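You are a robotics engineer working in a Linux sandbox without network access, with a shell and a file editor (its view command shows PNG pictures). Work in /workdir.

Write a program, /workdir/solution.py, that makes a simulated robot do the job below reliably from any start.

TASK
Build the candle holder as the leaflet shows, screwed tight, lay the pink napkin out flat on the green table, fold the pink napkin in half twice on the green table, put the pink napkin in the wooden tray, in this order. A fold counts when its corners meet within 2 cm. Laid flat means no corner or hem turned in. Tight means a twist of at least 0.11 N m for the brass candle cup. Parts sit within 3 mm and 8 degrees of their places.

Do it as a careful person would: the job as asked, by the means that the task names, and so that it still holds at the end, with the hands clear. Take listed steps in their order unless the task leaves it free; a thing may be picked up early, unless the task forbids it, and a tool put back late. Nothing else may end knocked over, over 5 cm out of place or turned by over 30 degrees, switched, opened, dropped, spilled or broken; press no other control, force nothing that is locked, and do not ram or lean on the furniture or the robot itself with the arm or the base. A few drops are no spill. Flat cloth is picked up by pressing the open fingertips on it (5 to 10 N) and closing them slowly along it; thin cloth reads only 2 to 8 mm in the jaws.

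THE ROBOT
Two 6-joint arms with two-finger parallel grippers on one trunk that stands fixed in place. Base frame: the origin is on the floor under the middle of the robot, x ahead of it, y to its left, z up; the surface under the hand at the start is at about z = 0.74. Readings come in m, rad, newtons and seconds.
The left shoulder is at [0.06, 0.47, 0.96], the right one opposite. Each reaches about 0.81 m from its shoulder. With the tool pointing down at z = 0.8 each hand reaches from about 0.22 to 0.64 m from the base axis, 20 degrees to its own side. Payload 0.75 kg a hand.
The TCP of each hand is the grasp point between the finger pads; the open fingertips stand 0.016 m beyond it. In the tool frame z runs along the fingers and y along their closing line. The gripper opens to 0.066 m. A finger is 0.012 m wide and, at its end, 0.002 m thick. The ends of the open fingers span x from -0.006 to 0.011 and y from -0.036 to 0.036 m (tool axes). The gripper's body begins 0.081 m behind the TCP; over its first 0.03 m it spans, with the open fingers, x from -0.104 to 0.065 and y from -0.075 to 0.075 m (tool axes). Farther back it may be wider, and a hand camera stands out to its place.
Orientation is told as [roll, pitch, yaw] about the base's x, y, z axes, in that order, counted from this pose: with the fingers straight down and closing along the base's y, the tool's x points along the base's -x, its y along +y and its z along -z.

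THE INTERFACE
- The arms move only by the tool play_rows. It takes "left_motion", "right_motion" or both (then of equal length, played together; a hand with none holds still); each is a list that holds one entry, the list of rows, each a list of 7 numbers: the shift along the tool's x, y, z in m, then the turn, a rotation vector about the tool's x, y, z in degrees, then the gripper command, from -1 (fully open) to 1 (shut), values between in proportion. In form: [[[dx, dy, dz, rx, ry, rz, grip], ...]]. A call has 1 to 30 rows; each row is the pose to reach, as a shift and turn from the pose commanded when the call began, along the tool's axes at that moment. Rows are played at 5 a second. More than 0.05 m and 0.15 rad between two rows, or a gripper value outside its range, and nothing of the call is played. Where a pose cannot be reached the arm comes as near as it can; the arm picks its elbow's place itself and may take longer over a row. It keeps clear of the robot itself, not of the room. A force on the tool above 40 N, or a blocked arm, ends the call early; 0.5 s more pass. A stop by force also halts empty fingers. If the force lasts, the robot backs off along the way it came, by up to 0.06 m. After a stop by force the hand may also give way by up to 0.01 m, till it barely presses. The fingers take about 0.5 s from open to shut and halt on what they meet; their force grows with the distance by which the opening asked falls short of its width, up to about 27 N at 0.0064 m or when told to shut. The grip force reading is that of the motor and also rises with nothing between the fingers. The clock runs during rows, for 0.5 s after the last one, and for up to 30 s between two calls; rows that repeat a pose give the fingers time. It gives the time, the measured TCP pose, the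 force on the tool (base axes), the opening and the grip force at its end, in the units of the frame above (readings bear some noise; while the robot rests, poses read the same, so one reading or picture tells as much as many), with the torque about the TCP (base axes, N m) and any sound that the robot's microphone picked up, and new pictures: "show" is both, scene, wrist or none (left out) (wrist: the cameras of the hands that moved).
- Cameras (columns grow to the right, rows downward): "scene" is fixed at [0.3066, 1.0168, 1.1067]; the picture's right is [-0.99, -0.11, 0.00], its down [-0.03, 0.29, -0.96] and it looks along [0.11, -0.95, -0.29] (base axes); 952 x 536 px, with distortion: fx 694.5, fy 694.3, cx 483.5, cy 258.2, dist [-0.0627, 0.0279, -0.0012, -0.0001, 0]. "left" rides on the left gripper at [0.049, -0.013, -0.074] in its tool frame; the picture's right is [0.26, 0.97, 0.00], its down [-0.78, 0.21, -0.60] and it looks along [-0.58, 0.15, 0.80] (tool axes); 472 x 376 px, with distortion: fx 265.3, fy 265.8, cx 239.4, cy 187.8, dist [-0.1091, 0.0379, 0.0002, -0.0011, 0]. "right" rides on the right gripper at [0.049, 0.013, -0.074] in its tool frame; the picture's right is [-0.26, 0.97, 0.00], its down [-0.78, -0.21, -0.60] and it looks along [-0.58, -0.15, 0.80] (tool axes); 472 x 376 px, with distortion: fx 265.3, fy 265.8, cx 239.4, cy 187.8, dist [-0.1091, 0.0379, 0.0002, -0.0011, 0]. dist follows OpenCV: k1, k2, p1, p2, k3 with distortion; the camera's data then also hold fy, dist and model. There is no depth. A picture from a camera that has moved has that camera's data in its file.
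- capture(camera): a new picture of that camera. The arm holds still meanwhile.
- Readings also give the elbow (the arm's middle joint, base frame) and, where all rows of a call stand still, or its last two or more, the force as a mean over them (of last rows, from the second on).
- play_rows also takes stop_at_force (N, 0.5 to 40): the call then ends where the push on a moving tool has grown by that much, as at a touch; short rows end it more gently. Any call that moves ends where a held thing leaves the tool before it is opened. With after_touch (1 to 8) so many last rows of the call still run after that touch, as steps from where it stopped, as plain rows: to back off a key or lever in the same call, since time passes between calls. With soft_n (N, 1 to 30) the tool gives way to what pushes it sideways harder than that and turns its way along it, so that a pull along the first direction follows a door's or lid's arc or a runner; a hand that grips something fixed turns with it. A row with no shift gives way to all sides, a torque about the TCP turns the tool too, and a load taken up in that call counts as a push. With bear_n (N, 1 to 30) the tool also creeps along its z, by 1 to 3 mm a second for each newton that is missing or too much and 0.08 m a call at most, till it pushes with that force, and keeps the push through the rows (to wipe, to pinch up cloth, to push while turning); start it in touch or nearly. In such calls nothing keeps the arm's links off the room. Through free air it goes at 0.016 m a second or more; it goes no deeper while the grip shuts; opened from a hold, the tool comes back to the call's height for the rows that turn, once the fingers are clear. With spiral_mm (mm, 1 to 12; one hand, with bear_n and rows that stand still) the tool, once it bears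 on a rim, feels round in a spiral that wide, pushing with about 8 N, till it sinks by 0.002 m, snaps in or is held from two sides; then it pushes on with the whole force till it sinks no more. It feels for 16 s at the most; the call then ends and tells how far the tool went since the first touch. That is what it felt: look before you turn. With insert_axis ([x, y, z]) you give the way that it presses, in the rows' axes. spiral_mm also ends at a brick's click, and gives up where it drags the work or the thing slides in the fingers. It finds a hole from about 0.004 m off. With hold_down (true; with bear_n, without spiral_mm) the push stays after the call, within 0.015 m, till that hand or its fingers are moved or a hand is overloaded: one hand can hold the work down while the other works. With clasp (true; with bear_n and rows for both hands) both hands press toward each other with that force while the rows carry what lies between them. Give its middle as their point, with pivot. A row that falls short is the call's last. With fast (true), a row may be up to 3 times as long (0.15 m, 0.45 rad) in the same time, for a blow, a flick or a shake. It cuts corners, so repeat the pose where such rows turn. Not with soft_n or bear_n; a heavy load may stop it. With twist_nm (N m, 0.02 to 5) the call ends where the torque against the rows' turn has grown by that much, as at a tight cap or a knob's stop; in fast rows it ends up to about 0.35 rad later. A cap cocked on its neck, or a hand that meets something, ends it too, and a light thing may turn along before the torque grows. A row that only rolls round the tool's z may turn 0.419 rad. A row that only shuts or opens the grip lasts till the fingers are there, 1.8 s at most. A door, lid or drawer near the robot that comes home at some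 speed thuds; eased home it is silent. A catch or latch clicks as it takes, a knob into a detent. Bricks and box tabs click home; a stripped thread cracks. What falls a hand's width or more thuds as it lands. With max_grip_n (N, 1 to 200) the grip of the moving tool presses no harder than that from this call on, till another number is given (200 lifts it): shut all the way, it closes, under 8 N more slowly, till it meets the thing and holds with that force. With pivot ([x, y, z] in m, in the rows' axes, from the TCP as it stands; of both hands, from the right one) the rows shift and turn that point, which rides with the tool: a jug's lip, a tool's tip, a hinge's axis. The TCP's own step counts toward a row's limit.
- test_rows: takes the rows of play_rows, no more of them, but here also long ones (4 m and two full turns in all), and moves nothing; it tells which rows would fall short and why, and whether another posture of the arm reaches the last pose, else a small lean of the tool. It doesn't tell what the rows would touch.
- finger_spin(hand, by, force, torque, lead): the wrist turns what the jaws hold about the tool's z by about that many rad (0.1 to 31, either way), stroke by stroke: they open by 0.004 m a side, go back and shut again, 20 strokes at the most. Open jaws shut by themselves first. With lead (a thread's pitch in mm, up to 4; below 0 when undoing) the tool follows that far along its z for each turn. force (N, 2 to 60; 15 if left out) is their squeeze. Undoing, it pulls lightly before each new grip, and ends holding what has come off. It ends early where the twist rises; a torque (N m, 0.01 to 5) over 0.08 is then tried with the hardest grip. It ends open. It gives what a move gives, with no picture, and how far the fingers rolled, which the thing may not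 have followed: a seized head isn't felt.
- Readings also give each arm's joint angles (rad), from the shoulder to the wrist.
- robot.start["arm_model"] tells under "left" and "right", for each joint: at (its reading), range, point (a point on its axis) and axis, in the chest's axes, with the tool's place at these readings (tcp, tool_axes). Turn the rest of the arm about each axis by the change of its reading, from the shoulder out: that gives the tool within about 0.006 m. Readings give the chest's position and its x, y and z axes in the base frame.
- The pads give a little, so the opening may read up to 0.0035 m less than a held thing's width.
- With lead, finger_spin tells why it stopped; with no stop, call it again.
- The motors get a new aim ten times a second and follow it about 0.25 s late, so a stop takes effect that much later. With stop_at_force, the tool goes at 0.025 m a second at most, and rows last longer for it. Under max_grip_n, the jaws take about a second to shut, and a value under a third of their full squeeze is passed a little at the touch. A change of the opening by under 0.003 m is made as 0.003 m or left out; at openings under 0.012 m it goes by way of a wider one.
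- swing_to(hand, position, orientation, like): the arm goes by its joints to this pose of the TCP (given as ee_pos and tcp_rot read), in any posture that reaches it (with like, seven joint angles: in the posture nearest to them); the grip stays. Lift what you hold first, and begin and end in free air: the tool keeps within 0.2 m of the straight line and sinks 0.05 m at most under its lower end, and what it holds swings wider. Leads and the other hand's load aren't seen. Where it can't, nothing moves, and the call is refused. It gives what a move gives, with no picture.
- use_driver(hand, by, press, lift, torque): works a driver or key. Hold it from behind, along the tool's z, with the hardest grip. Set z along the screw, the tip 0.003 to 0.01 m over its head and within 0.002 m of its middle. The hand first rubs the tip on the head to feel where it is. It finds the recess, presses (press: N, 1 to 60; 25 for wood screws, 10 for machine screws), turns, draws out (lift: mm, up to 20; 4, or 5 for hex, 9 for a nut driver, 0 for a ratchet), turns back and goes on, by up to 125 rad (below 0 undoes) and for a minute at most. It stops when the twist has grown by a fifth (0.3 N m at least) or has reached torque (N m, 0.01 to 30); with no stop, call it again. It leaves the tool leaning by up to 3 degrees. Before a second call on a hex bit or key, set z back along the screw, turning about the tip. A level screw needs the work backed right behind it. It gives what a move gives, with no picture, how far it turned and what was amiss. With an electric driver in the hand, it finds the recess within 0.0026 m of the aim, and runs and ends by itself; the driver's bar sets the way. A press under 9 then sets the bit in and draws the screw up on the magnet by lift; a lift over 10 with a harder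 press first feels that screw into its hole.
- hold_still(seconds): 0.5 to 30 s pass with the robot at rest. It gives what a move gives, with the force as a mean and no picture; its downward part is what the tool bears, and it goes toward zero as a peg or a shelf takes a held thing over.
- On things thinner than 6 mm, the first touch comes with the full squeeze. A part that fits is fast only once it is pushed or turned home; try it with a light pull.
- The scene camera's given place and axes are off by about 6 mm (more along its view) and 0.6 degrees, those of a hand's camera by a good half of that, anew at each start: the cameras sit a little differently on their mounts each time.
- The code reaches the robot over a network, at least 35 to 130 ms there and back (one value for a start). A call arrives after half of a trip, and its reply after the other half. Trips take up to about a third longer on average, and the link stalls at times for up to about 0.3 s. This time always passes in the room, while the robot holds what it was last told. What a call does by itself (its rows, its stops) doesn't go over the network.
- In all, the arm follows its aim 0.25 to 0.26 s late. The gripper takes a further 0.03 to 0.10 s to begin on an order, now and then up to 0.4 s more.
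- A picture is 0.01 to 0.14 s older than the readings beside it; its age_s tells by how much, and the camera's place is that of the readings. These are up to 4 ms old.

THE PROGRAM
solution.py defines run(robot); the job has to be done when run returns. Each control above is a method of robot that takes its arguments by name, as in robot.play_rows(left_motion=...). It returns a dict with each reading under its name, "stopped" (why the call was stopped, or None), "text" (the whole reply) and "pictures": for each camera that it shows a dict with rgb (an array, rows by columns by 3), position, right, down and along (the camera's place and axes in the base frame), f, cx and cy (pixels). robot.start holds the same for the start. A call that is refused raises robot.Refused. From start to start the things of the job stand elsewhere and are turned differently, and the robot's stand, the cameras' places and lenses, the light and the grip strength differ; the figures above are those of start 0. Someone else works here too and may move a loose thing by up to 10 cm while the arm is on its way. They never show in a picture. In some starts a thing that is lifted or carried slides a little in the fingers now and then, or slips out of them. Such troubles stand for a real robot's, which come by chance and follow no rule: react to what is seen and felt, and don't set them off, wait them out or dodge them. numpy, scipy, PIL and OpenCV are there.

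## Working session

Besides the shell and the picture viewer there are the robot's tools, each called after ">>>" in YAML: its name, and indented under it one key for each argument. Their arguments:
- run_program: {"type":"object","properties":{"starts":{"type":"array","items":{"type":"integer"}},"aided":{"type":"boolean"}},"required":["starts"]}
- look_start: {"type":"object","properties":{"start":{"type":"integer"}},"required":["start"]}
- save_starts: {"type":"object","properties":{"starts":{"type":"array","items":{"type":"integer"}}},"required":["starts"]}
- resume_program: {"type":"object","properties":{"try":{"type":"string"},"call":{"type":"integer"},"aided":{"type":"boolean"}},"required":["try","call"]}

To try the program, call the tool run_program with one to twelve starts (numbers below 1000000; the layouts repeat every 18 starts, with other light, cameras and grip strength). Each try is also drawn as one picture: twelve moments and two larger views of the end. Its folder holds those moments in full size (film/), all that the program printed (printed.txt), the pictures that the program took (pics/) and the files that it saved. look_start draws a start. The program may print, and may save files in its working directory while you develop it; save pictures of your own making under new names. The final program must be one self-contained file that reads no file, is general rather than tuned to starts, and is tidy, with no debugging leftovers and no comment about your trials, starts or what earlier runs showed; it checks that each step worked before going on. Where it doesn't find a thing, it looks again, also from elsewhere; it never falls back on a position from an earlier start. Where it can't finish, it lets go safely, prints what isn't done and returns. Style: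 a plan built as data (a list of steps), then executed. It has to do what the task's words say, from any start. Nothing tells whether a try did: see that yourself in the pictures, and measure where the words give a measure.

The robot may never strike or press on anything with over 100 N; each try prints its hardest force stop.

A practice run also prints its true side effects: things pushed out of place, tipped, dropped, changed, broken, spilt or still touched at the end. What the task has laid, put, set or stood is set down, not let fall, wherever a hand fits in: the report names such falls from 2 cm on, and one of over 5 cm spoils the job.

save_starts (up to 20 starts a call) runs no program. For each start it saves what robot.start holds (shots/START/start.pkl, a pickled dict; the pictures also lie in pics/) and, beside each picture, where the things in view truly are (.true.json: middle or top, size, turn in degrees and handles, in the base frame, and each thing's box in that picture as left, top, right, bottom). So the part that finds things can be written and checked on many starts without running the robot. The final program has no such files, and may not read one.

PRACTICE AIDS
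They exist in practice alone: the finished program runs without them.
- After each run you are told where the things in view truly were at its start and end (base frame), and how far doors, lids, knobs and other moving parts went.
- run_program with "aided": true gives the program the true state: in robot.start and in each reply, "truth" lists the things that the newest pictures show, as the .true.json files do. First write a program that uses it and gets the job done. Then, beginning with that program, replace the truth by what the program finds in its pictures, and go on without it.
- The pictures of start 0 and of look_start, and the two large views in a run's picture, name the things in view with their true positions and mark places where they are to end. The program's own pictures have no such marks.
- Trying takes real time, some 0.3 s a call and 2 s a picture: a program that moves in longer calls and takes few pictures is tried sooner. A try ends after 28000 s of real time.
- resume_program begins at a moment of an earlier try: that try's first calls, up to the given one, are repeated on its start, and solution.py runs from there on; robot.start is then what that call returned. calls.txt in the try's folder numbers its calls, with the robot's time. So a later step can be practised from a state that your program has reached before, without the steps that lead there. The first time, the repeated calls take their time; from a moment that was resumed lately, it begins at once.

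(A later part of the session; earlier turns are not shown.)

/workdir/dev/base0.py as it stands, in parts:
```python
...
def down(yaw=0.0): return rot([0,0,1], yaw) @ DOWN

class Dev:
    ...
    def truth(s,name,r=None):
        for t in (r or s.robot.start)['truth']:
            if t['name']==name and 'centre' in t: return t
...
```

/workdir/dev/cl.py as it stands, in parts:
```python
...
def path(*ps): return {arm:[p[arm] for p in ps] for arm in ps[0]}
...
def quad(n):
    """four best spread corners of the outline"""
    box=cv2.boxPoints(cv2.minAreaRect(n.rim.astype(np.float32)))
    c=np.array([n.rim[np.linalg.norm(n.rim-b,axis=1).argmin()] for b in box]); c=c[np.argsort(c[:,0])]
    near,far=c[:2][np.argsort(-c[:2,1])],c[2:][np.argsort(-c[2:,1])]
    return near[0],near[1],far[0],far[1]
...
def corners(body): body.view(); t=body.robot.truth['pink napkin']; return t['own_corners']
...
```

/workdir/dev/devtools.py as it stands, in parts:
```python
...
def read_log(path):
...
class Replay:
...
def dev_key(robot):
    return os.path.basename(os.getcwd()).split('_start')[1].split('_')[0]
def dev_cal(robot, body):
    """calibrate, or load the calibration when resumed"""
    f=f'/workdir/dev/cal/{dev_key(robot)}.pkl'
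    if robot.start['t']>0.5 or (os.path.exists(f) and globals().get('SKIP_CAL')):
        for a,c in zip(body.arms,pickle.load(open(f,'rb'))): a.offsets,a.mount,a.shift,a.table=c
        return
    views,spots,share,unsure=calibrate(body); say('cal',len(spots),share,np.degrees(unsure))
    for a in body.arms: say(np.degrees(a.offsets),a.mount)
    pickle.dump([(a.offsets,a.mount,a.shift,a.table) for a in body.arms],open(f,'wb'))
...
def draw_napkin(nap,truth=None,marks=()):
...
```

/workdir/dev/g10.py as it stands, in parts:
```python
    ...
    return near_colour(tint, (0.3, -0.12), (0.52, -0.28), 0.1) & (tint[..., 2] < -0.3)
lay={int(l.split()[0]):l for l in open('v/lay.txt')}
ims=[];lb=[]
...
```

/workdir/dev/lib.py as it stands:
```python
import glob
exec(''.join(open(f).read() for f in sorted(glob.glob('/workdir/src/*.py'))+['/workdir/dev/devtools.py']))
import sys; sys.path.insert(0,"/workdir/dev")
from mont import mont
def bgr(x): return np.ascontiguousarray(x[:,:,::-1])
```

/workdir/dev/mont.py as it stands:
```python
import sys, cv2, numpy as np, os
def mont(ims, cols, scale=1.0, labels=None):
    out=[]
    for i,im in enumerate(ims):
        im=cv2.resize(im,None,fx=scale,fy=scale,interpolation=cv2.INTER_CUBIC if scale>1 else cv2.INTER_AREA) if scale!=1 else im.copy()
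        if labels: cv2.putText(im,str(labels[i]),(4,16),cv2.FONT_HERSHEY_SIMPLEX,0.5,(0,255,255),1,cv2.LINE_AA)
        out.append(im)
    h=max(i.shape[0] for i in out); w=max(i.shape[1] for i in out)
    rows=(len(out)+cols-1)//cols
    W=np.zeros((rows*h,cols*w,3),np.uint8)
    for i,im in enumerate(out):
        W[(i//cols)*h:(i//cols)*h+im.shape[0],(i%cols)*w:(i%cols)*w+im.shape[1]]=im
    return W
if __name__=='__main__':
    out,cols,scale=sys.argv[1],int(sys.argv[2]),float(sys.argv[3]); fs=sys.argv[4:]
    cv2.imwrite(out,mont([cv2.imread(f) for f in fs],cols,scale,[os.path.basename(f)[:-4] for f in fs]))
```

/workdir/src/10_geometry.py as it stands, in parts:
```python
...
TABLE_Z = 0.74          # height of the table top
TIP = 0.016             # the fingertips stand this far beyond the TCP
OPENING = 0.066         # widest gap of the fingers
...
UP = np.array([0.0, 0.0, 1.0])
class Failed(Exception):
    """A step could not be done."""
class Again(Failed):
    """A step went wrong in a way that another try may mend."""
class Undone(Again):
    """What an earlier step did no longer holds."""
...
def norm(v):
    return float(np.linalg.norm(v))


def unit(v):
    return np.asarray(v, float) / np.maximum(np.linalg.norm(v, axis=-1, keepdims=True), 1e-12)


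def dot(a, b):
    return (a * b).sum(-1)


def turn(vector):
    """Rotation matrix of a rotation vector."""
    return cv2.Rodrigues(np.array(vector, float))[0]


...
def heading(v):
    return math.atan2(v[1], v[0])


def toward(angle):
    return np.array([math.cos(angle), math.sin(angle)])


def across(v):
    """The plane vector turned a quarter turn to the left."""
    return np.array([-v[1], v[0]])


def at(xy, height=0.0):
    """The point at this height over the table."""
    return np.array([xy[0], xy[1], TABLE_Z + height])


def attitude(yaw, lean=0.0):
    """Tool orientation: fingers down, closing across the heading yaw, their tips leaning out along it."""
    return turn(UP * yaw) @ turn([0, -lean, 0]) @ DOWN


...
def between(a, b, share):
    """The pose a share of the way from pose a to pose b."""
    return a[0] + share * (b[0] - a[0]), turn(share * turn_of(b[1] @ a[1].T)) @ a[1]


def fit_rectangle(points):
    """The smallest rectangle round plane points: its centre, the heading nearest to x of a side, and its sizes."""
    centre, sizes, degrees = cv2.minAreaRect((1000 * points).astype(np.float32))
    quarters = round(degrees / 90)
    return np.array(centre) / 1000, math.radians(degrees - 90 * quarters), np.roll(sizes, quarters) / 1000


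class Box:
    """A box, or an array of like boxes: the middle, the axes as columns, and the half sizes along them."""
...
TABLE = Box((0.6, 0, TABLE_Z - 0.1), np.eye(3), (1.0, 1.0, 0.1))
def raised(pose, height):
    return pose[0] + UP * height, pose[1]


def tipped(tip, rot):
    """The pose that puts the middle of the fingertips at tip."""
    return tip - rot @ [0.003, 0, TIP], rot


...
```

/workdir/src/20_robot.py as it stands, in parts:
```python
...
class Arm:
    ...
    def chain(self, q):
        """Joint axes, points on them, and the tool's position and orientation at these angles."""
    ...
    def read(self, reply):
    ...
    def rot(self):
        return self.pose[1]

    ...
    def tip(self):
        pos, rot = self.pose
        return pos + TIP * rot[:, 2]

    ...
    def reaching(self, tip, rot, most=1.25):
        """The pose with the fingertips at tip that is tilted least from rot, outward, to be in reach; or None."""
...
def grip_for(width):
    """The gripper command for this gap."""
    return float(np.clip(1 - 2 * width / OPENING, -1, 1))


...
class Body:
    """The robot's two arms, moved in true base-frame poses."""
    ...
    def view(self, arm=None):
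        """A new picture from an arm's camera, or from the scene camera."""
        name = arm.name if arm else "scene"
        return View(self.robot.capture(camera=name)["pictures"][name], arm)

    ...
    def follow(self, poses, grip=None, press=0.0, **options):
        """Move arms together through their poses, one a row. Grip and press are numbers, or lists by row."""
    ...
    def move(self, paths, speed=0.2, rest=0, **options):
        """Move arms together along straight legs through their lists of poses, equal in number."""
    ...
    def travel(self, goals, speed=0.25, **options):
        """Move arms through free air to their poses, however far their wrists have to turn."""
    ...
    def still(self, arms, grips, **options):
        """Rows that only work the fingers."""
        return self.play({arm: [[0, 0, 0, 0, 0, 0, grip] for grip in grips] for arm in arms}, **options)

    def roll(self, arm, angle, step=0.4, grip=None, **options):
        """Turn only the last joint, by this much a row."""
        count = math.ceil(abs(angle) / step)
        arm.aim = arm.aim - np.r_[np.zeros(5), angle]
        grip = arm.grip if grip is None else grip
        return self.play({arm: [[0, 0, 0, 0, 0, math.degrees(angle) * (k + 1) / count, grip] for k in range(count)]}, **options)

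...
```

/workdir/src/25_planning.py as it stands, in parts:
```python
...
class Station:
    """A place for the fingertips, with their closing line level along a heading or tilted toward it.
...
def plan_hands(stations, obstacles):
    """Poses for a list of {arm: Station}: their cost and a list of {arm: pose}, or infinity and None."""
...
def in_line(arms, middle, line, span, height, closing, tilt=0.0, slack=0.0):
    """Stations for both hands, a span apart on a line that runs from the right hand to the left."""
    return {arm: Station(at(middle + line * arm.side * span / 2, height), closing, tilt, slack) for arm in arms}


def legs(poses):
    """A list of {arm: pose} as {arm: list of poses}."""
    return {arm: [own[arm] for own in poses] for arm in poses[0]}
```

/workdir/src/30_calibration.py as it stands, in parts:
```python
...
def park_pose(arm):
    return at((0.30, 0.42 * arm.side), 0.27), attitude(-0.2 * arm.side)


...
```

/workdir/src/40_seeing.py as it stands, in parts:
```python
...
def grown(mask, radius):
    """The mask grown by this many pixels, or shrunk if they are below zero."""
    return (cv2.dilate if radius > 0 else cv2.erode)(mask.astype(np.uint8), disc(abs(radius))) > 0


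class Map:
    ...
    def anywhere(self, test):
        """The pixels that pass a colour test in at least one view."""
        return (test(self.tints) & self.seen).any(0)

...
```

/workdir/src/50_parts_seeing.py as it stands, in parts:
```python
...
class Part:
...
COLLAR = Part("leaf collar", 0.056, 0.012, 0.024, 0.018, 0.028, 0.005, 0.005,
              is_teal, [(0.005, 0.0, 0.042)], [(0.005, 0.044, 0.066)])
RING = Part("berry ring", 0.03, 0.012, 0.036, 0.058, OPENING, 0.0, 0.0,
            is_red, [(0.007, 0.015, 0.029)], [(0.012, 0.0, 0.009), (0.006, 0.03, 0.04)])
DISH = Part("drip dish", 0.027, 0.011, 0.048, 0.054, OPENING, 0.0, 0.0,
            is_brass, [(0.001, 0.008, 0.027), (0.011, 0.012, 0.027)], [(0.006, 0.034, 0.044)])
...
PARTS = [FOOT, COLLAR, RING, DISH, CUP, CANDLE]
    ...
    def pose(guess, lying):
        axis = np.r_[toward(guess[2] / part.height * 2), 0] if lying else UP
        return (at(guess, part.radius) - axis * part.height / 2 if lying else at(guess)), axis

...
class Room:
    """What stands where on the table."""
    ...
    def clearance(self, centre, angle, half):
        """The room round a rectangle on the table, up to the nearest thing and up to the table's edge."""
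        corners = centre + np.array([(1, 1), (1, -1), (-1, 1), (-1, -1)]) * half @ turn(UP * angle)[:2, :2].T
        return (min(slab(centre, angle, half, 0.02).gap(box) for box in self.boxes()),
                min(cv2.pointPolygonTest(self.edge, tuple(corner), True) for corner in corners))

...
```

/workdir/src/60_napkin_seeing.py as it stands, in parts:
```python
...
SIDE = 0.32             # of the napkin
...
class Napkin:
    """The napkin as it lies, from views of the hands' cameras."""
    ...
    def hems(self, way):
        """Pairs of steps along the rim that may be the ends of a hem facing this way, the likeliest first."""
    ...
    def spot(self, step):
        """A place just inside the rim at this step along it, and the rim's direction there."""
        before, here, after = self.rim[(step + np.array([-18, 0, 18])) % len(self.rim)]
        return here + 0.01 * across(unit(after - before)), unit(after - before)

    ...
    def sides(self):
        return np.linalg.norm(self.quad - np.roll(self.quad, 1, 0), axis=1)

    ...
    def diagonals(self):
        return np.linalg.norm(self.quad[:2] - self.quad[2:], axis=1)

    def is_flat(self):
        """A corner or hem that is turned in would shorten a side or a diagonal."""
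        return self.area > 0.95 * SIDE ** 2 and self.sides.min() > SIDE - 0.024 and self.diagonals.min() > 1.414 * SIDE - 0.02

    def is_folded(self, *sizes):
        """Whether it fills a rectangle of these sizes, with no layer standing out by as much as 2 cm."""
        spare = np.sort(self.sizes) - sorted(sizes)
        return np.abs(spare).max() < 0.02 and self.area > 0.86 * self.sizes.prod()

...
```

View /workdir/v/a.png

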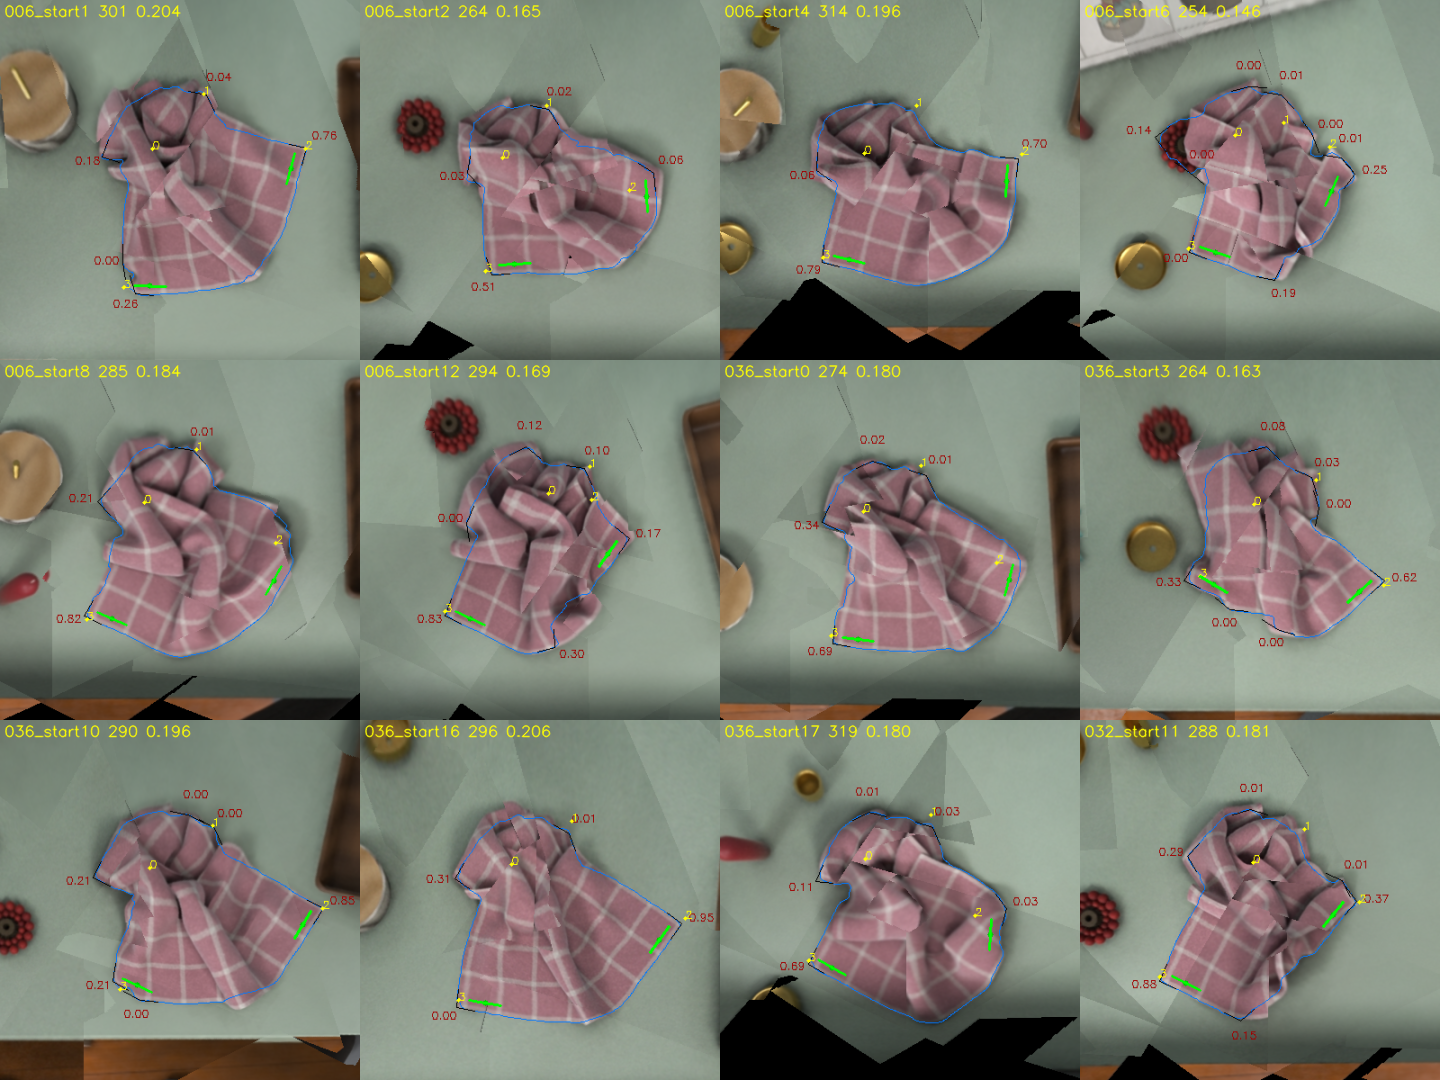

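```bash
cd /workdir && python3 - <<'E'
p='src/10_geometry.py'; s=open(p).read()
s=s.replace('''    """The pose that puts the middle of the fingertips at tip."""
    return tip - rot @ [0.003, 0, TIP], rot''','''    """The pose that has the fingertips over tip, with their lower edge at its height."""
    return tip - rot @ [0.003, 0, TIP] + 0.005 * np.abs(rot[..., 2, :1]) * UP, rot''')
open(p,'w').write(s)
E
cat > src/65_napkin.py <<'E'
# --------------------------------------------------------------------------------------------
# Laying out, folding and putting away the napkin
# --------------------------------------------------------------------------------------------

NEAR, FAR = -1, 1       # the hem by which the napkin is swept out
HEM_GAP = 0.035         # of the fingers as they pinch a hem
HEM_SPAN = 0.23         # of the hands as they hold a hem taut
HEM_DROP = 0.28         # how far the napkin then hangs down, about
FOLD_DROP = 0.142       # and how far it hangs from a crease
EMPTY = 0.0008          # shut fingers read less than this if they hold no cloth


class Folder:
    """Both hands' work on the napkin."""

    def __init__(self, body, room, views):
        self.body, self.room = body, room
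        self.napkin = Napkin(views, (0.45, 0.0))
        self.site = None        # the centre and heading of the square where it is laid out

    # Seeing

    def look(self):
        """See the napkin anew from both sides, and from other places if it does not show whole."""
        body, centre = self.body, self.napkin.centre
        for fallback in ((0.42, 0.0), (0.5, -0.12), (0.5, 0.15), None):
            x, y = np.clip(centre, (0.38, -0.18), (0.52, 0.18))
            body.travel({arm: (at((x - 0.16, y + 0.24 * arm.side), 0.28), attitude(-1.2 * arm.side, -0.15))
                         for arm in body.arms}, grip=-1)
            try:
                self.napkin = Napkin([body.view(arm) for arm in body.arms], (x, y))
            except Again:
                centre = fallback
                continue
            dev_look(self)
            if self.napkin.whole or norm(self.napkin.centre - centre) < 0.03:
                return self.napkin
            centre = self.napkin.centre
        raise Failed("the napkin is not to be seen")

    def look_at_tray(self):
        """Views of the tray from two sides."""
        arm, centre, views = self.body.right, self.room.tray[0] if self.room.tray else np.array([0.48, -0.33]), []
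        for yaw in (0.9, -0.6):
            self.body.travel({arm: arm.reaching(at(centre - 0.08 * toward(yaw), 0.26), attitude(yaw, -0.2))}, grip=-1)
            views.append(self.body.view(arm))
        return views, centre

    def find_tray(self):
        self.room.tray = find_tray(*self.look_at_tray())
        say("W tray", self.room.tray)
        if not self.room.tray:
            raise Again("the tray is not to be seen")

    # Planning

    def plan(self, stations):
        """The cost and the poses for these stations, clear of all that stands on the table."""
        boxes = [Box(box.middle, box.axes, box.half + 0.008) for box in self.room.boxes()]
        return plan_hands(stations, [TABLE] + boxes)

    def sites(self, half, run_up, angles, work):
        """Centres and headings where a rectangle has room and the hands can do their work, the best first.

        The run-up lies beyond its side along the heading. For a site, work gives the lists of stations.
        """
        ranked = []
        for x, y, angle in itertools.product(np.arange(0.31, 0.56, 0.015), np.arange(-0.16, 0.2, 0.02), angles):
            site = np.array([x, y]), angle
            room, edge = self.room.clearance(*site, half)
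            if room > 0.004 and edge > 0.015:
                beyond = self.room.clearance(site[0] + toward(angle) * half[0], angle, (run_up, half[1] - 0.02))[0]
                reach = [norm((station.tip - arm.shoulder)[:2]) for job in work(site) for own in job for arm, station in own.items()]
                tight = max(0.035 - room, 0) + max(0.03 - edge, 0) + 0.3 * max(0.01 - beyond, 0)
                ranked.append((1.5 * tight + max(reach) + np.mean(reach) / 2, x, y, angle))
        for _, x, y, angle in sorted(ranked)[:400]:
            site = np.array([x, y]), angle
            if all(self.plan(job)[1] for job in work(site)):
                yield site

    def hem_stations(self, site, hem, span):
        """For the hands that hold a hem: to let the napkin hang, trail it over the site and spread the hem."""
        centre, angle = site
        steps = [(-0.21, HEM_DROP + 0.04, 0, 0.6), (-0.21, HEM_DROP + 0.02, 0, 0.6), (-0.14, HEM_DROP, 0, 0.6),
                 (-0.06, HEM_DROP - 0.025, 0, 0.6), (0.03, 0.13, 0, 0.3), (0.12, 0.02, 0, 0),
                 (0.123, 0.001, -0.026, 0), (0.157, 0.001, HEM_GAP + 0.03, 0)]
        return [in_line(self.body.arms, centre + toward(angle) * hem * way, across(toward(angle)), span + wider, height,
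                        angle + math.pi / 2, 0, slack) for way, height, wider, slack in steps]

    def corner_stations(self, corners, diagonal):
        """For shut fingers just inside the ends of one diagonal, of corners in the order of Napkin.quad."""
        left, right = corners[[0, 2] if diagonal else [3, 1]]
        return in_line(self.body.arms, (left + right) / 2, unit(left - right), norm(left - right) - 0.03, 0.001, math.pi / 2, 0, 0.6)

    def crease_stations(self, site, span, steps):
        """For the hands that hold a crease across a site's heading. A span below zero swaps the hands."""
        centre, angle = site
        return [in_line(self.body.arms, centre + toward(angle) * way, across(toward(angle)), span, height, angle, tilt, slack)
                for way, height, tilt, slack in steps]

    def lifting(self, site, span):
        return self.crease_stations(site, span, [(0, 0.001, 0, 0), (0, FOLD_DROP + 0.03, 0, 0.9)])

    def laying(self, site, span, slack):
        """Stations to trail the hanging halves over a site and lay their crease along its side."""
        return self.crease_stations(site, span, [(0.15, FOLD_DROP + 0.028, 0, 0.9), (0.14, FOLD_DROP + 0.01, 0, 0.9),
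                                                 (0.04, FOLD_DROP - 0.035, 0.25, 0.9), (-0.055, 0.013, 0.5, slack)])

    # Moving

    def come_down(self, poses, gap, press):
        """Bring the fingertips down on the cloth from above and press; an idle hand is parked."""
        body = self.body
        above = {arm: raised(pose, 0.15) for arm, pose in poses.items()}
        body.travel({arm: (above[arm][0] + [0, 0.06 * arm.side, 0], above[arm][1]) if arm in poses else park_pose(arm)
                     for arm in body.arms})
        body.move({arm: [above[arm], raised(pose, 0.025)] for arm, pose in poses.items()}, grip=grip_for(gap))
        body.move({arm: [raised(pose, 0.007)] for arm, pose in poses.items()}, speed=0.05)
        body.follow({arm: [raised(pose, 0.003), pose, pose, pose] for arm, pose in poses.items()}, press=[0, 0, press / 2, press])

    def rise(self, arms, shift=(0, 0)):
        """Lift the hands off the cloth and apart."""
        self.body.move({arm: [(arm.pos + np.r_[shift, 0.06], arm.rot)] for arm in arms}, speed=0.1)
        self.body.move({arm: [raised(arm.pose, 0.09), (arm.pos + [0, 0.06 * arm.side, 0.11], arm.rot)] for arm in arms})

    def pinch(self, poses, gap, press):
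        """Pinch up the cloth under the fingertips, and make sure that each hand has it."""
        body = self.body
        self.come_down(poses, gap, press)
        f = [round(arm.force[2]) for arm in poses]
        body.still(poses, [grip_for(width) for width in np.r_[np.arange(gap - 0.005, 0.012, -0.005), 0, 0]])
        w = [arm.width for arm in poses]
        body.follow({arm: [pose, pose, raised(pose, 0.002)] for arm, pose in poses.items()}, grip=1, press=[press / 2, press / 4, 0])
        body.move({arm: [raised(pose, 0.025)] for arm, pose in poses.items()}, speed=0.08)
        say("W pinch", f, w, [arm.width for arm in poses])
        if min(arm.width for arm in poses) < EMPTY:
            body.move({arm: [raised(pose, 0.008)] for arm, pose in poses.items()}, speed=0.08)
            self.release(poses)
            raise Again("the fingers have not got the napkin")

    def carry(self, path, speed, rest=0):
        """Carry the cloth through a list of {arm: pose}. Tells whether each hand still has it."""
        if self.body.move(legs(path), speed=speed, rest=rest):
            self.body.move(legs(path[-1:]), speed=speed)
        say("W carried", [arm.width for arm in path[0]], dev_corners(self.body))
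        return min(arm.width for arm in path[0]) > EMPTY

    def release(self, arms, shift=(0, 0)):
        self.body.still(arms, [grip_for(0.02), grip_for(0.033)])
        self.rise(arms, shift)

    def drag(self, start, end):
        """Press shut fingers on the cloth and slide it over the table."""
        self.come_down(start, 0, 2.5)
        for _ in range(3):
            self.body.move(legs([end]), speed=0.06, press=2.5)
            if max(norm((pose[0] - arm.pos)[:2]) for arm, pose in end.items()) < 0.004:
                break
        self.rise(end)

    def tug(self, places, shift):
        """Slide the napkin with one hand, by the first of these places where a hand can do that."""
        for xy in places:
            poses = min((self.plan([{arm: Station(at(xy + share * shift, 0.001), math.pi / 2, 0, 0.6)} for share in (0, 1)])
                         for arm in self.body.arms), key=lambda plan: plan[0])[1]
            if poses:
                say("W tug", xy, shift)
                return self.drag(*poses)
        raise Failed("the napkin is out of reach")

    # Steps

    def uncover(self):
        """Pull the napkin off any part that lies under it."""
        for part in PARTS:
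            xy = self.room.places[part]
            for _ in range(3):
                cloth = self.napkin.map.xy[self.napkin.map.anywhere(is_pink) & grown(self.napkin.mask, -10)]
                far = np.linalg.norm(cloth - xy, axis=1)
                if far.min() > part.radius + 0.003:
                    break
                way = unit(self.napkin.centre - xy)
                order = np.argsort(np.linalg.norm(cloth - xy - way * (part.radius + 0.03), axis=1))
                self.tug(cloth[order[:3000:300]], 0.06 * way)
                self.look()
        self.body.travel({arm: park_pose(arm) for arm in self.body.arms})

    def choose_site(self):
        """Find the square where the napkin is to be laid out."""
        def work(site):
            return ([self.hem_stations(site, hem, HEM_SPAN) for hem in (NEAR, FAR)]
                    + [[self.corner_stations(square(*site), diagonal)] for diagonal in (0, 1)])

        self.site = next(self.sites((SIDE / 2, SIDE / 2), 0.05, np.arange(-0.3, 0.31, 0.1), work), None)
        say("W site", self.site)
        if not self.site:
            raise Failed("there is no room to lay out the napkin")

    def plan_sweep(self, hem):
        """Poses to take the napkin by the likeliest ends of a hem that the hands can reach, and sweep it out; or None."""
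        napkin, (centre, angle) = self.napkin, self.site
        for first, last in napkin.hems(hem * toward(angle))[:40]:
            spots = [napkin.spot(first + 26), napkin.spot(last - 26)][::-hem]
            pinch = {arm: Station(at(xy, 0.001), heading(hem * line)) for arm, (xy, line) in zip(self.body.arms, spots)}
            if not self.plan([pinch])[1]:
                continue
            span = np.clip((last - first) * napkin.map.step - 0.07, 0.17, HEM_SPAN)
            middle, chord = (spots[0][0] + spots[1][0]) / 2, spots[0][0] - spots[1][0]
            stations = self.hem_stations(self.site, hem, span)
            start = centre - 0.21 * hem * toward(angle)
            lift = [in_line(self.body.arms, middle - 0.015 * hem * toward(angle), unit(chord), min(span, norm(chord) + 0.02), 0.07, heading(chord), 0, 0.45),
                    in_line(self.body.arms, (middle + start) / 2, across(toward(angle)), span, 0.27, angle + math.pi / 2, 0, 0.6)]
            poses = self.plan([pinch] + lift + stations)[1]
            if poses:
                say("W sweep", hem, last - first, spots[0][0], spots[1][0])
                for arm in self.body.arms:      # a leaning hand holds the pinched ridge up or down
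                    ridge = poses[0][arm][1].T @ np.r_[across(hem * toward(pinch[arm].closing)), 0]
                    for own in poses[4:7]:
                        own[arm] = raised(own[arm], -0.032 * (own[arm][1] @ ridge)[2])
                return poses
        return None

    def sweep(self, poses):
        """Lift the napkin by a hem, trail it over the table, and spread that hem as the fingers open."""
        body = self.body
        self.pinch(poses[0], HEM_GAP, 7)
        self.carry(poses[1:5], 0.15, rest=3)
        self.carry(poses[5:9], 0.14)
        self.carry(poses[9:10], 0.05)
        body.follow({arm: [pose] * 2 for arm, pose in poses[9].items()}, press=[1, 2])
        body.follow({arm: [between(poses[9][arm], poses[10][arm], k / 8) for k in range(1, 9)] for arm in body.arms},
                    grip=[grip_for(width) for width in np.minimum(0.014 + 0.0072 * np.arange(8), 0.05)], press=2)
        self.rise(body.arms)

    def square_up(self):
        """Draw the ends of the slacker diagonal out to where they belong."""
        quad, (centre, angle) = self.napkin.quad, self.site
        spokes = quad - quad.mean(0)
        own = heading([dot(spokes, square(0, 0)).sum(), dot(spokes, square(0, math.pi / 2)).sum()])
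        diagonal = int(self.napkin.diagonals.argmin() == 0)
        for share in (0.2, 0.6, 1.0):
            site = quad.mean(0) + share * (centre - quad.mean(0)), own + share * (angle - own)
            poses = self.plan([self.corner_stations(corners, diagonal) for corners in (quad, square(*site))])[1]
            if poses and (min(self.room.clearance(*site, (SIDE / 2, SIDE / 2))) > 0.008 or share == 1):
                say("W square", diagonal, share, site)
                return self.drag(*poses)

    def lay_flat(self):
        """Sweep the napkin out by its near and far hems in turn, and draw it square, until it lies flat.

        A hem that was pinched stays a little short. The near one comes last, as it ends inside the folds.
        """
        hem, napkin = NEAR, self.look()
        for _ in range(12):
            poses = self.plan_sweep(hem) or self.plan_sweep(hem := -hem)
            if not poses:
                inner = napkin.rim[::40] + 0.02 * unit(napkin.centre - napkin.rim[::40])
                way = unit(self.site[0] - napkin.centre)
                self.tug(inner[np.argsort(-inner @ way)], 0.1 * way)
                hem, napkin = NEAR, self.look()
                continue
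            self.sweep(poses)
            napkin = self.look()
            for k, least in enumerate((0.7, 0.8, 0.9, 0.94)):
                if hem == FAR or napkin.is_flat() or napkin.area < least * SIDE ** 2:
                    break
                self.square_up()
                napkin = self.look()
            if hem == NEAR and napkin.is_flat():
                return
            hem = -hem
        raise Failed("the napkin does not come to lie flat")

    def fold(self, poses, gap, press, angle):
        """Pinch a crease, lift it so that the halves hang together, and lay them down."""
        self.pinch(poses[0], gap, press)
        self.carry(poses[1:-2], 0.12, rest=3)
        self.carry(poses[-2:], 0.12)
        self.release(self.body.arms, -0.015 * toward(angle))

    def fold_onto(self, sites, start, spans, slack, gap, press):
        """Fold across the heading of start, onto the first of the sites that the hands can go on to."""
        for site in itertools.islice(sites, 25):
            midway = (start[0] + site[0] + 0.15 * toward(site[1])) / 2, (start[1] + site[1]) / 2
            poses = min((self.plan(self.lifting(start, span) + self.lifting(midway, span)[1:] + self.laying(site, span, slack))
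                         for span in spans), key=lambda plan: plan[0])[1]
            if poses:
                say("W fold", start, site, [arm.name for arm in self.body.arms if poses[0][arm][0][0] > start[0][0]])
                return self.fold(poses, gap, press, site[1])
        raise Undone("the napkin lies out of reach for folding")

    def fold_once(self):
        """Fold the far half onto the near one, and lay them where the hands can fold again."""
        def work(site):
            second = site[0], site[1] + math.pi / 2
            return [self.lifting(second, math.copysign(SIDE / 2 - 0.032, -site[1])), self.laying(site, SIDE - 0.032, 0)]

        if not self.napkin.is_flat():
            raise Undone("the napkin does not lie flat")
        near_left, near_right, far_right, far_left = quad = self.napkin.quad
        line = (near_left + far_left - near_right - far_right) / 2
        sites = self.sites((SIDE / 4, SIDE / 2), 0.06, np.arange(-0.75, 0.8, 0.1), work)
        self.fold_onto(sites, (quad.mean(0), heading(line) - math.pi / 2), [norm(line) - 0.032], 0, 0.045, 7)
        if not self.look().is_folded(SIDE / 2, SIDE):
            raise Undone("the halves of the napkin do not meet")

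    def fold_again(self):
        """Fold both layers in half, with the new crease toward the tray."""
        napkin = self.napkin
        if not napkin.is_folded(SIDE / 2, SIDE):
            raise Undone("the napkin does not lie folded in half")
        angle = napkin.angle + math.pi / 2 * (napkin.sizes[1] > napkin.sizes[0] or 2 * (napkin.angle < 0))
        span = napkin.sizes.min() - 0.032
        sites = itertools.chain(*[self.sites((SIDE / 4, SIDE / 4), 0.07, math.pi / 2 + np.arange(-0.75, 0.8, 0.15),
                                             lambda site, own=own: [self.laying(site, own, 0.45), self.tray_pinch(site)])
                                  for own in (math.copysign(span, math.pi / 2 - angle), math.copysign(span, angle - math.pi / 2))])
        self.fold_onto(sites, (napkin.middle + 0.003 * toward(angle), angle), [span, -span], 0.45, OPENING, 10)
        if not self.look().is_folded(SIDE / 2, SIDE / 2):
            raise Undone("the quarters of the napkin do not meet")

    def tray_pinch(self, site):
        centre, angle = site
        return [{self.body.right: Station(at(centre - 0.065 * toward(angle), 0.001), angle + math.pi / 2)}]

    def put_in_tray(self):
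        arm, napkin = self.body.right, self.napkin
        if not napkin.is_folded(SIDE / 2, SIDE / 2):
            raise Undone("the napkin does not lie folded twice")
        kind = dev_variant(self.body)
        centre, angle = self.room.tray
        lead, way = toward(napkin.angle - math.pi / 2), toward(angle - math.pi / 2)
        edge = napkin.middle + lead * napkin.sizes[1] / 2
        gap, press, drop, back, front, tilt = 0.045, 9, 0.15, 0.085, 0.078, 0
        if kind in (0, 1):
            xy, closing, last = edge - 0.013 * lead, napkin.angle, angle
        elif kind in (2, 3):
            xy, closing, last, gap, drop, front, tilt = edge - 0.02 * lead, napkin.angle + math.pi / 2, angle + math.pi / 2, 0.05, 0.135, 0.07, 0.3
        else:
            corner = edge - toward(napkin.angle) * napkin.sizes[0] / 2
            lead, way = toward(napkin.angle - 0.75 * math.pi), toward(angle - 0.75 * math.pi)
            xy, closing, last, gap, drop, back, front = corner - 0.026 * lead, heading(lead) + math.pi / 2, heading(way) + math.pi / 2, 0.045, 0.2, 0.12, 0.1
        S = lambda p, h, c, t=0, s=0.45: {arm: Station(at(p, h), c, t, s)}
        if kind in (0, 2, 4):
            stations = [S(xy, 0.001, closing, 0, 0), S(xy - 0.03 * lead, drop * 0.65, closing), S(xy - 0.05 * lead, drop + 0.05, closing), S(centre - back * way, drop + 0.05, last),
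                        S(centre - (back - 0.005) * way, drop + 0.015, last), S(centre - (back - 0.06) * way, drop - 0.015, last, tilt / 2), S(centre + front * way, 0.018, last, tilt, 0.3)]
        else:
            stations = [S(xy, 0.001, closing, 0, 0), S(xy - 0.02 * lead, 0.06, closing), S(xy - 0.02 * lead, 0.09, closing), S(centre - 0.14 * way, 0.09, last),
                        S(centre - 0.05 * way, 0.085, last), S(centre + 0.03 * way, 0.06, last, tilt / 2), S(centre + front * way, 0.018, last, tilt, 0.3)]
        poses = self.plan(stations)[1]
        say("W carry kind", kind, bool(poses))
        if not poses:
            raise Failed("the folded napkin is out of reach")
        self.pinch(poses[0], gap, press)
        self.carry(poses[1:3], 0.1)
        self.carry(poses[3:5], 0.1, rest=2)
        self.carry(poses[5:], 0.1)
        self.release([arm])
        views, centre = self.look_at_tray()
        self.napkin = Napkin(views, centre)
        dev_look(self)


def square(centre, angle):
    """The corners of the napkin lying flat, in the order of Napkin.quad."""
    return centre + SIDE / 2 * np.array([(-1, 1), (-1, -1), (1, -1), (1, 1)]) @ turn(UP * angle)[:2, :2].T


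E
cat > src/80_plan.py <<'E'
# --------------------------------------------------------------------------------------------
# The plan
# --------------------------------------------------------------------------------------------

@dataclasses.dataclass(eq=False)
class Step:
    """One step of the job. Its action checks its own result and raises if that is amiss."""

    name: str
    action: object
    recover: object         # what is done before another try
    undone: str = None      # the step to go back to when the work so far no longer holds
    tries: int = 8


def make_plan(builder, folder):
    build, relook, flat = builder.recover, folder.look, "lay the napkin out flat"
    return [Step("pull the napkin off the parts", folder.uncover, relook),
            Step("set the foot where there is room", builder.set_foot, build),
            Step("find the stud", builder.look_at_holder, build),
            Step("put the leaf collar on the stud", functools.partial(builder.thread, COLLAR), build),
            Step("put the berry ring on the stud", functools.partial(builder.thread, RING), build),
            Step("put the drip dish on the stud", functools.partial(builder.thread, DISH), build),
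            Step("screw the candle cup tight", builder.screw_cup, build),
            Step("move the holder out of the way", builder.clear_holder, build),
            Step("stand the candle in its cup", builder.stand_candle, build),
            Step("find room for the napkin", folder.choose_site, relook),
            Step(flat, folder.lay_flat, None),
            Step("fold the napkin in half", folder.fold_once, relook, flat),
            Step("fold the napkin in half again", folder.fold_again, relook, flat),
            Step("find the tray", folder.find_tray, None),
            Step("put the napkin in the tray", folder.put_in_tray, relook, flat)]


def execute(plan):
    """Do the steps in their order, trying again after a mishap. Returns the steps that are not done."""
    names, mishaps, index, mend = [step.name for step in plan], dict.fromkeys(plan, 0), 0, None
    while index < len(plan):
        step = plan[index]
        say("W STEP", step.name)
        try:
            if mend:
                mend()
            step.action()
            index, mend = index + 1, None
        except Failed as trouble:
            say("W AGAIN", trouble)
            print(f"{step.name}: {trouble}")
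            mishaps[step] += 1
            if not isinstance(trouble, Again) or mishaps[step] == step.tries:
                break
            if isinstance(trouble, Undone):
                index, mend = names.index(step.undone), None
            else:
                mend = step.recover
    return names[index:]


E
cat >> dev/devtools.py <<'E'
def dev_corners(body):
    if not body.robot.truth: return ''
    body.view(); return [[round(x*1000) for x in (c[0],c[1],c[2]-TABLE_Z)] for c in body.robot.truth['pink napkin']['own_corners']]
def dev_look(f):
    n=f.napkin; r=f.body.robot; t=r.truth.get('pink napkin')
    cv2.imwrite(f'nap{r.n:03d}.png',draw_napkin(n,t,n.quad))
    say('LOOK',r.n,'rt',round(time.time()-r.t0),'area',round(n.area/SIDE**2,3),(n.sides*1000).round(),(n.diagonals*1000).round(),(n.sizes*1000).round(),n.whole,*([t['lies_open'],t['top_z'],[[round(x*1000) for x in (c[0],c[1],c[2]-TABLE_Z)] for c in t['own_corners']]] if t else []))
def dev_variant(body): return VARIANTS.get(int(dev_key(body.robot)),0)
VARIANTS={}
E
cat > dev/g12.py <<'E'
"""offline planning over all layouts"""
import sys,re,time; sys.path.insert(0,'/workdir/dev')
from lib import *
LEAF={1:((0.688,0.459),(0.709,0.021)),2:((0.655,0.47),(0.685,0.038)),4:((0.635,0.443),(0.699,0.024)),6:((0.522,0.27),(0.638,-0.137)),8:((0.687,0.378),(0.691,-0.069)),12:((0.6755,0.525),(0.67,0.095)),0:((0.666,0.397),(0.627,-0.034)),3:((0.694,0.409),(0.691,-0.015)),10:((0.758,0.416),(0.788,-0.023)),16:((0.723,0.348),(0.727,-0.083)),17:((0.614,0.456),(0.612,0.025)),11:((0.638,0.396),(0.686,-0.032)),7:((0.63,0.42),(0.71,0.0)),13:((0.69,0.52),(0.66,0.11)),14:((0.685,0.48),(0.685,0.06))}
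L=read_log('runs/006_start1'); body=Body(Replay(L[0][2]))
class N: pass
def fake(k):
    l=open('v/lay.txt').read().split('\n')[k]; front,ty,tx,tyy,ta=[float(x) for x in re.findall(r'-?\d+\.\d+',l)[:5]]
    r=Room.__new__(Room); r.tray=(np.array([tx-0.005,tyy]),math.radians(ta+90)); r.built=list(PARTS); r.places={p:np.array([max(0.36,front+0.09),ty+0.38]) for p in PARTS}
    a,b=map(np.array,LEAF.get(k,((front+0.41,ty+0.42),(front+0.41,ty)))); s=np.r_[unit(a-b),0]; n=np.r_[-across(s),0]; up=n*0.5+UP*0.866
    r.leaflet=Box(at((a+b)/2)+up*0.15,np.stack([s,up,np.cross(s,up)],1),(0.215,0.17,0.005))
    r.edge=np.array([[front-0.008,ty-0.5],[0.95,ty-0.5],[0.95,ty+0.5],[front-0.008,ty+0.5]],np.float32)[:,None]
    f=Folder.__new__(Folder); f.body=body; f.room=r; return f
def shape(f,c,a,hx,hy):
    n=Napkin.__new__(Napkin); n.quad=c+np.array([(-1,1),(-1,-1),(1,-1),(1,1)])*(hx,hy)@turn(UP*a)[:2,:2].T; n.area=4*hx*hy; n.middle,n.angle,n.sizes=fit_rectangle(n.quad); n.centre=c
    n.rim=np.concatenate([np.linspace(p,q,int(norm(p-q)*1000),endpoint=False) for p,q in zip(n.quad,np.roll(n.quad,-1,0))]); n.corners=[]; n.map=N(); n.map.step=0.001
    f.napkin=n; return n
out=[]
def say(*a):
    if a[0] in('W fold','W site'): out.append(a)
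    if a[0] in('W carry kind',): print(int(a[2]),end='')
class Stop(Exception): pass
for k in map(int,sys.argv[1:]) if len(sys.argv)>1 else range(18):
    f=fake(k); t=time.time(); print(k,end=' ')
    try:
        f.choose_site(); c,a=f.site; print('site',c,round(a,2),np.round(f.room.clearance(c,a,(0.16,0.16)),3),round(time.time()-t),end=' | ')
        shape(f,c,a,0.15,0.155); print([bool(f.plan_sweep(h)) for h in (NEAR,FAR)],end=' ')
        shape(f,c,a,0.16,0.16)
        f.fold=lambda *a:None; f.look=lambda:shape(f,*out[-1][2],0.08,0.16); f.fold_once(); print('f1',out[-1][2][0],round(out[-1][2][1],2),round(time.time()-t),end=' | ')
        f.look=lambda:shape(f,*out[-1][2],0.08,0.08); f.fold_again(); print('f2',out[-1][2][0],round(out[-1][2][1]-math.pi/2,2),out[-1][3],round(time.time()-t),end=' ')
        def stop(*a): raise Stop()
        f.pinch=stop
        for v in range(6):
            dev_variant=lambda b:v
            try: f.put_in_tray()
            except (Stop,Failed): pass
        print()
    except Failed as e: print('FAILED',e,round(time.time()-t))
E
export OMP_NUM_THREADS=1; (python3 dev/g12.py 0 1 2 3 4 5 6 7 8 > v/o1.txt 2>&1 & python3 dev/g12.py 9 10 11 12 13 14 15 16 17 > v/o2.txt 2>&1; wait); cat v/o1.txt v/o2.txt
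```

```text
0 W site (array([ 0.4, -0. ]), np.float64(5.551115123125783e-17))
site [ 0.4 -0. ] 0.0 [0.053 0.023] 2 | W sweep -1 308 [0.26  0.129] [ 0.26  -0.127]
W sweep 1 308 [0.54  0.134] [ 0.54  -0.122]
[True, True] W fold (array([ 0.4, -0. ]), 0.0) (array([0.385, 0.04 ]), np.float64(0.04999999999999982)) []
Traceback (most recent call last):
  File "/workdir/dev/g12.py", line 29, in <module>
    f.fold=lambda *a:None; f.look=lambda:shape(f,*out[-1][2],0.08,0.16); f.fold_once(); print('f1',out[-1][2][0],round(out[-1][2][1],2),round(time.time()-t),end=' | ')
                                                                         ~~~~~~~~~~~^^
  File "<string>", line 2022, in fold_once
  File "/workdir/dev/g12.py", line 29, in <lambda>
    f.fold=lambda *a:None; f.look=lambda:shape(f,*out[-1][2],0.08,0.16); f.fold_once(); print('f1',out[-1][2][0],round(out[-1][2][1],2),round(time.time()-t),end=' | ')
                                                  ~~~^^^^
IndexError: list index out of range
9 W site (array([ 0.445, -0.   ]), np.float64(5.551115123125783e-17))
site [ 0.445 -0.   ] 0.0 [0.066 0.018] 2 | W sweep -1 308 [0.305 0.129] [ 0.305 -0.127]
W sweep 1 308 [0.585 0.134] [ 0.585 -0.122]
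[True, True] W fold (array([ 0.445, -0.   ]), 0.0) (array([0.385, 0.04 ]), np.float64(0.04999999999999982)) []
Traceback (most recent call last):
  File "/workdir/dev/g12.py", line 29, in <module>
    f.fold=lambda *a:None; f.look=lambda:shape(f,*out[-1][2],0.08,0.16); f.fold_once(); print('f1',out[-1][2][0],round(out[-1][2][1],2),round(time.time()-t),end=' | ')
                                                                         ~~~~~~~~~~~^^
  File "<string>", line 2022, in fold_once
  File "/workdir/dev/g12.py", line 29, in <lambda>
    f.fold=lambda *a:None; f.look=lambda:shape(f,*out[-1][2],0.08,0.16); f.fold_once(); print('f1',out[-1][2][0],round(out[-1][2][1],2),round(time.time()-t),end=' | ')
                                                  ~~~^^^^
IndexError: list index out of range
```

```bash
cd /workdir && sed -i "s#^from lib import \*#exec(open('/workdir/dev/lib.py').read())#" dev/g12.py && export OMP_NUM_THREADS=1; (python3 dev/g12.py 0 1 2 3 4 5 6 7 8 > v/o1.txt 2>&1 & python3 dev/g12.py 9 10 11 12 13 14 15 16 17 > v/o2.txt 2>&1; wait); cat v/o1.txt v/o2.txt
```

```text
0 site [ 0.4 -0. ] 0.0 [0.053 0.023] 3 | [True, True] f1 [0.385 0.04 ] 0.05 11 | f2 [0.4  0.08] 0.45 ['left'] 40 111111
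1 site [ 0.445 -0.   ] 0.0 [0.047 0.018] 2 | [True, True] f1 [0.385 0.04 ] 0.05 7 | f2 [0.4  0.08] 0.45 ['left'] 21 111111
2 site [ 0.4 -0. ] 0.0 [0.038 0.023] 3 | [True, True] f1 [0.385 0.04 ] 0.05 12 | f2 [0.4  0.08] 0.45 ['left'] 34 111111
3 site [ 0.445 -0.   ] 0.0 [0.072 0.018] 2 | [True, True] f1 [0.385 0.04 ] 0.05 7 | f2 [0.4  0.08] 0.45 ['left'] 20 111111
4 site [0.43 0.08] -0.2 [0.04  0.024] 2 | [True, True] f1 [0.385 0.06 ] 0.05 8 | f2 [0.355 0.04 ] 0.75 ['left'] 12 111111
5 site [ 0.445 -0.   ] 0.0 [0.033 0.018] 2 | [True, True] f1 [0.385 0.04 ] 0.05 7 | f2 [0.4  0.08] 0.45 ['left'] 28 111111
6 site [ 0.385 -0.04 ] 0.1 [0.022 0.043] 5 | [True, True] f1 [0.385 0.04 ] 0.05 24 | FAILED the napkin lies out of reach for folding 45
7 site [0.445 0.04 ] 0.0 [0.042 0.018] 3 | [True, True] f1 [0.385 0.04 ] 0.05 9 | f2 [0.4  0.08] 0.45 ['left'] 24 111111
8 site [ 0.4 -0. ] 0.0 [0.07  0.023] 2 | [True, True] f1 [ 0.385 -0.04 ] -0.05 9 | f2 [ 0.355 -0.06 ] -0.75 ['right'] 15 111111
9 site [ 0.445 -0.   ] 0.0 [0.066 0.018] 2 | [True, True] f1 [0.385 0.04 ] 0.05 7 | f2 [0.4  0.08] 0.45 ['left'] 20 111111
10 site [ 0.505 -0.   ] 0.0 [0.086 0.028] 2 | [True, True] f1 [0.43 0.04] 0.05 6 | f2 [0.445 0.1  ] 0.3 ['left'] 29 111111
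11 site [ 0.4 -0. ] 0.0 [0.07  0.023] 2 | [True, True] f1 [0.385 0.04 ] 0.05 11 | f2 [0.4  0.08] 0.45 ['left'] 42 111111
12 site [0.4 0.1] 0.0 [0.028 0.023] 2 | [True, True] f1 [0.385 0.08 ] 0.05 8 | f2 [0.355 0.04 ] 0.75 ['left'] 11 111111
13 site [0.415 0.12 ] -0.1 [0.045 0.023] 2 | [True, True] f1 [0.385 0.1  ] 0.05 7 | f2 [0.355 0.04 ] 0.75 ['left'] 10 111111
14 site [0.445 0.06 ] 0.0 [0.044 0.018] 2 | [True, True] f1 [0.385 0.04 ] 0.05 6 | f2 [0.4  0.08] 0.45 ['left'] 19 111111
15 site [0.445 0.02 ] 0.0 [0.034 0.018] 2 | [True, True] f1 [0.385 0.04 ] 0.05 7 | f2 [0.4  0.08] 0.45 ['left'] 19 111111
16 site [ 0.445 -0.   ] 0.0 [0.079 0.018] 2 | [True, True] f1 [0.385 0.04 ] 0.05 7 | f2 [0.4  0.08] 0.45 ['left'] 19 111111
17 site [ 0.385 -0.   ] 0.0 [0.053 0.058] 3 | [True, True] f1 [0.385 0.04 ] 0.05 15 | FAILED the napkin lies out of reach for folding 29
```

```bash
cd /workdir && cat > dev/g13.py <<'E'
src=open('/workdir/dev/g12.py').read(); exec(src[:src.index('for k in map(int')])
f=fake(8); f.room.tray=None; f.room.leaflet=None; f.room.built=[]; f.room.places={p:np.array([3,3.0]) for p in PARTS}; f.room.boxes=lambda:[]
xs=np.arange(0.52,0.33,-0.02); ys=np.arange(0.16,-0.13,-0.02); As=(-0.6,-0.3,0,0.3,0.6)
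def show(title,job):
    print(title,' '.join('%15.1f'%a for a in As))
    for x in xs:
        print('%.2f'%x,'  '.join(''.join('.' if not np.isfinite(c:=job((np.array([x,y]),a))) else str(min(9,int(c*5))) for y in ys) for a in As))
P=lambda st:f.plan(st[::-1])[0]
show('lay1',lambda s:P(f.laying(s,0.288,0)))
show('pinch2',lambda s:min(P(f.lifting((s[0],s[1]+math.pi/2),w)[:1]) for w in (0.128,-0.128)))
show('lay2',lambda s:min(P(f.laying((s[0],s[1]+math.pi/2),w,0.45)) for w in (0.128,-0.128)))
show('tray',lambda s:P(f.tray_pinch((s[0],s[1]+math.pi/2))))
E
OMP_NUM_THREADS=1 python3 dev/g13.py
```

```text
lay1            -0.6            -0.3             0.0             0.3             0.6
0.52 3333...........  332322333......  .43332222222333  ........3332232  .............33
0.50 222223.........  22222222233....  433222222222223  ......332222222  ...........3222
0.48 11222233.......  111111122223...  322211111111122  .....3222211111  .........332222
0.46 ..1122223......  11111111112223.  221111111111111  ...322211111111  ........3222211
0.44 .....12223.....  100000111112223  211110000000111  ..3222111110000  .......32221...
0.42 ...............  ....00000111122  111000000000001  .322111100000..  ...............
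0.40 ...............  ...............  110000000000000  ...............  ...............
0.38 ...............  ...............  100000000000000  ...............  ...............
0.36 ...............  ...............  ...............  ...............  ...............
0.34 ...............  ...............  ...............  ...............  ...............
pinch2            -0.6            -0.3             0.0             0.3             0.6
0.52 ..............3  ..............5  ...............  ..5............  323............
0.50 .............22  .............33  ...............  ..33...........  2222...........
0.48 ...........3111  ............122  ....5.......5..  .4221..........  221113.........
0.46 ..........31111  ...........1112  ....32.....23..  .32111.........  2111113........
0.44 ..........11111  ..........11111  ....212...212..  .211111........  2111111........
0.42 .........111111  .........111111  ....111...111..  .2111111.......  11111111.......
0.40 ........1111111  .........111111  ....101...101..  .2111111.......  111111111......
0.38 ........1111111  .........111111  ....100...001..  ..111111.......  111111111......
0.36 .......11111111  ..........11111  ....10.....01..  ..11111........  .111111111.....
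0.34 ......111111111  .........11111.  ....11.....11..  ...11111.......  ..111111111....
lay2            -0.6            -0.3             0.0             0.3             0.6
0.52 .............55  ............7..  ...............  ...............  ...............
0.50 ............554  ...........76..  ...............  ...............  ...............
0.48 ...........4444  ...........55..  .........8.....  ...............  6..............
0.46 ..........44333  ..........545..  .........7.....  ..6............  54.............
0.44 .........443333  .........5444..  ........65.....  ..5............  433............
0.42 ........4333222  ........44444..  .......754.....  ..44..8........  3333...........
0.40 .......4433222.  ........43433..  ....4..544.....  ..433.7........  32222..........
0.38 .......433322..  .......44333...  ......6445.....  .433276........  322222.........
0.36 ......443322...  ......44333....  ......5434.....  .4332654.......  222211.........
0.34 .....4433322...  ......43322....  ...4.64434.....  .4332643.......  2221111........
tray            -0.6            -0.3             0.0             0.3             0.6
0.52 211000000000000  321100000000000  ...321000000000  .........100000  ..............0
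0.50 111000000000000  211000000000000  .43110000000000  .......21000000  ............000
0.48 110000000000000  110000000000000  421100000000000  .....3100000000  ...........0000
0.46 100000000000000  110000000000000  311000000000000  ....21000000000  .........000000
0.44 100000000000000  100000000000000  110000000000000  ..4210000000000  ........0000000
0.42 000000000000000  000000000000000  100000000000000  .32100000000000  ......100000000
0.40 000000000000000  000000000000000  100000000000000  321000000000000  .....1000000000
0.38 000000000000000  000000000000000  000000000000000  210000000000000  ....10000000000
0.36 000000000000000  000000000000000  000000000000000  100000000000000  ...100000000000
0.34 000000000000000  000000000000000  000000000000000  000000000000000  ..1000000000000
```

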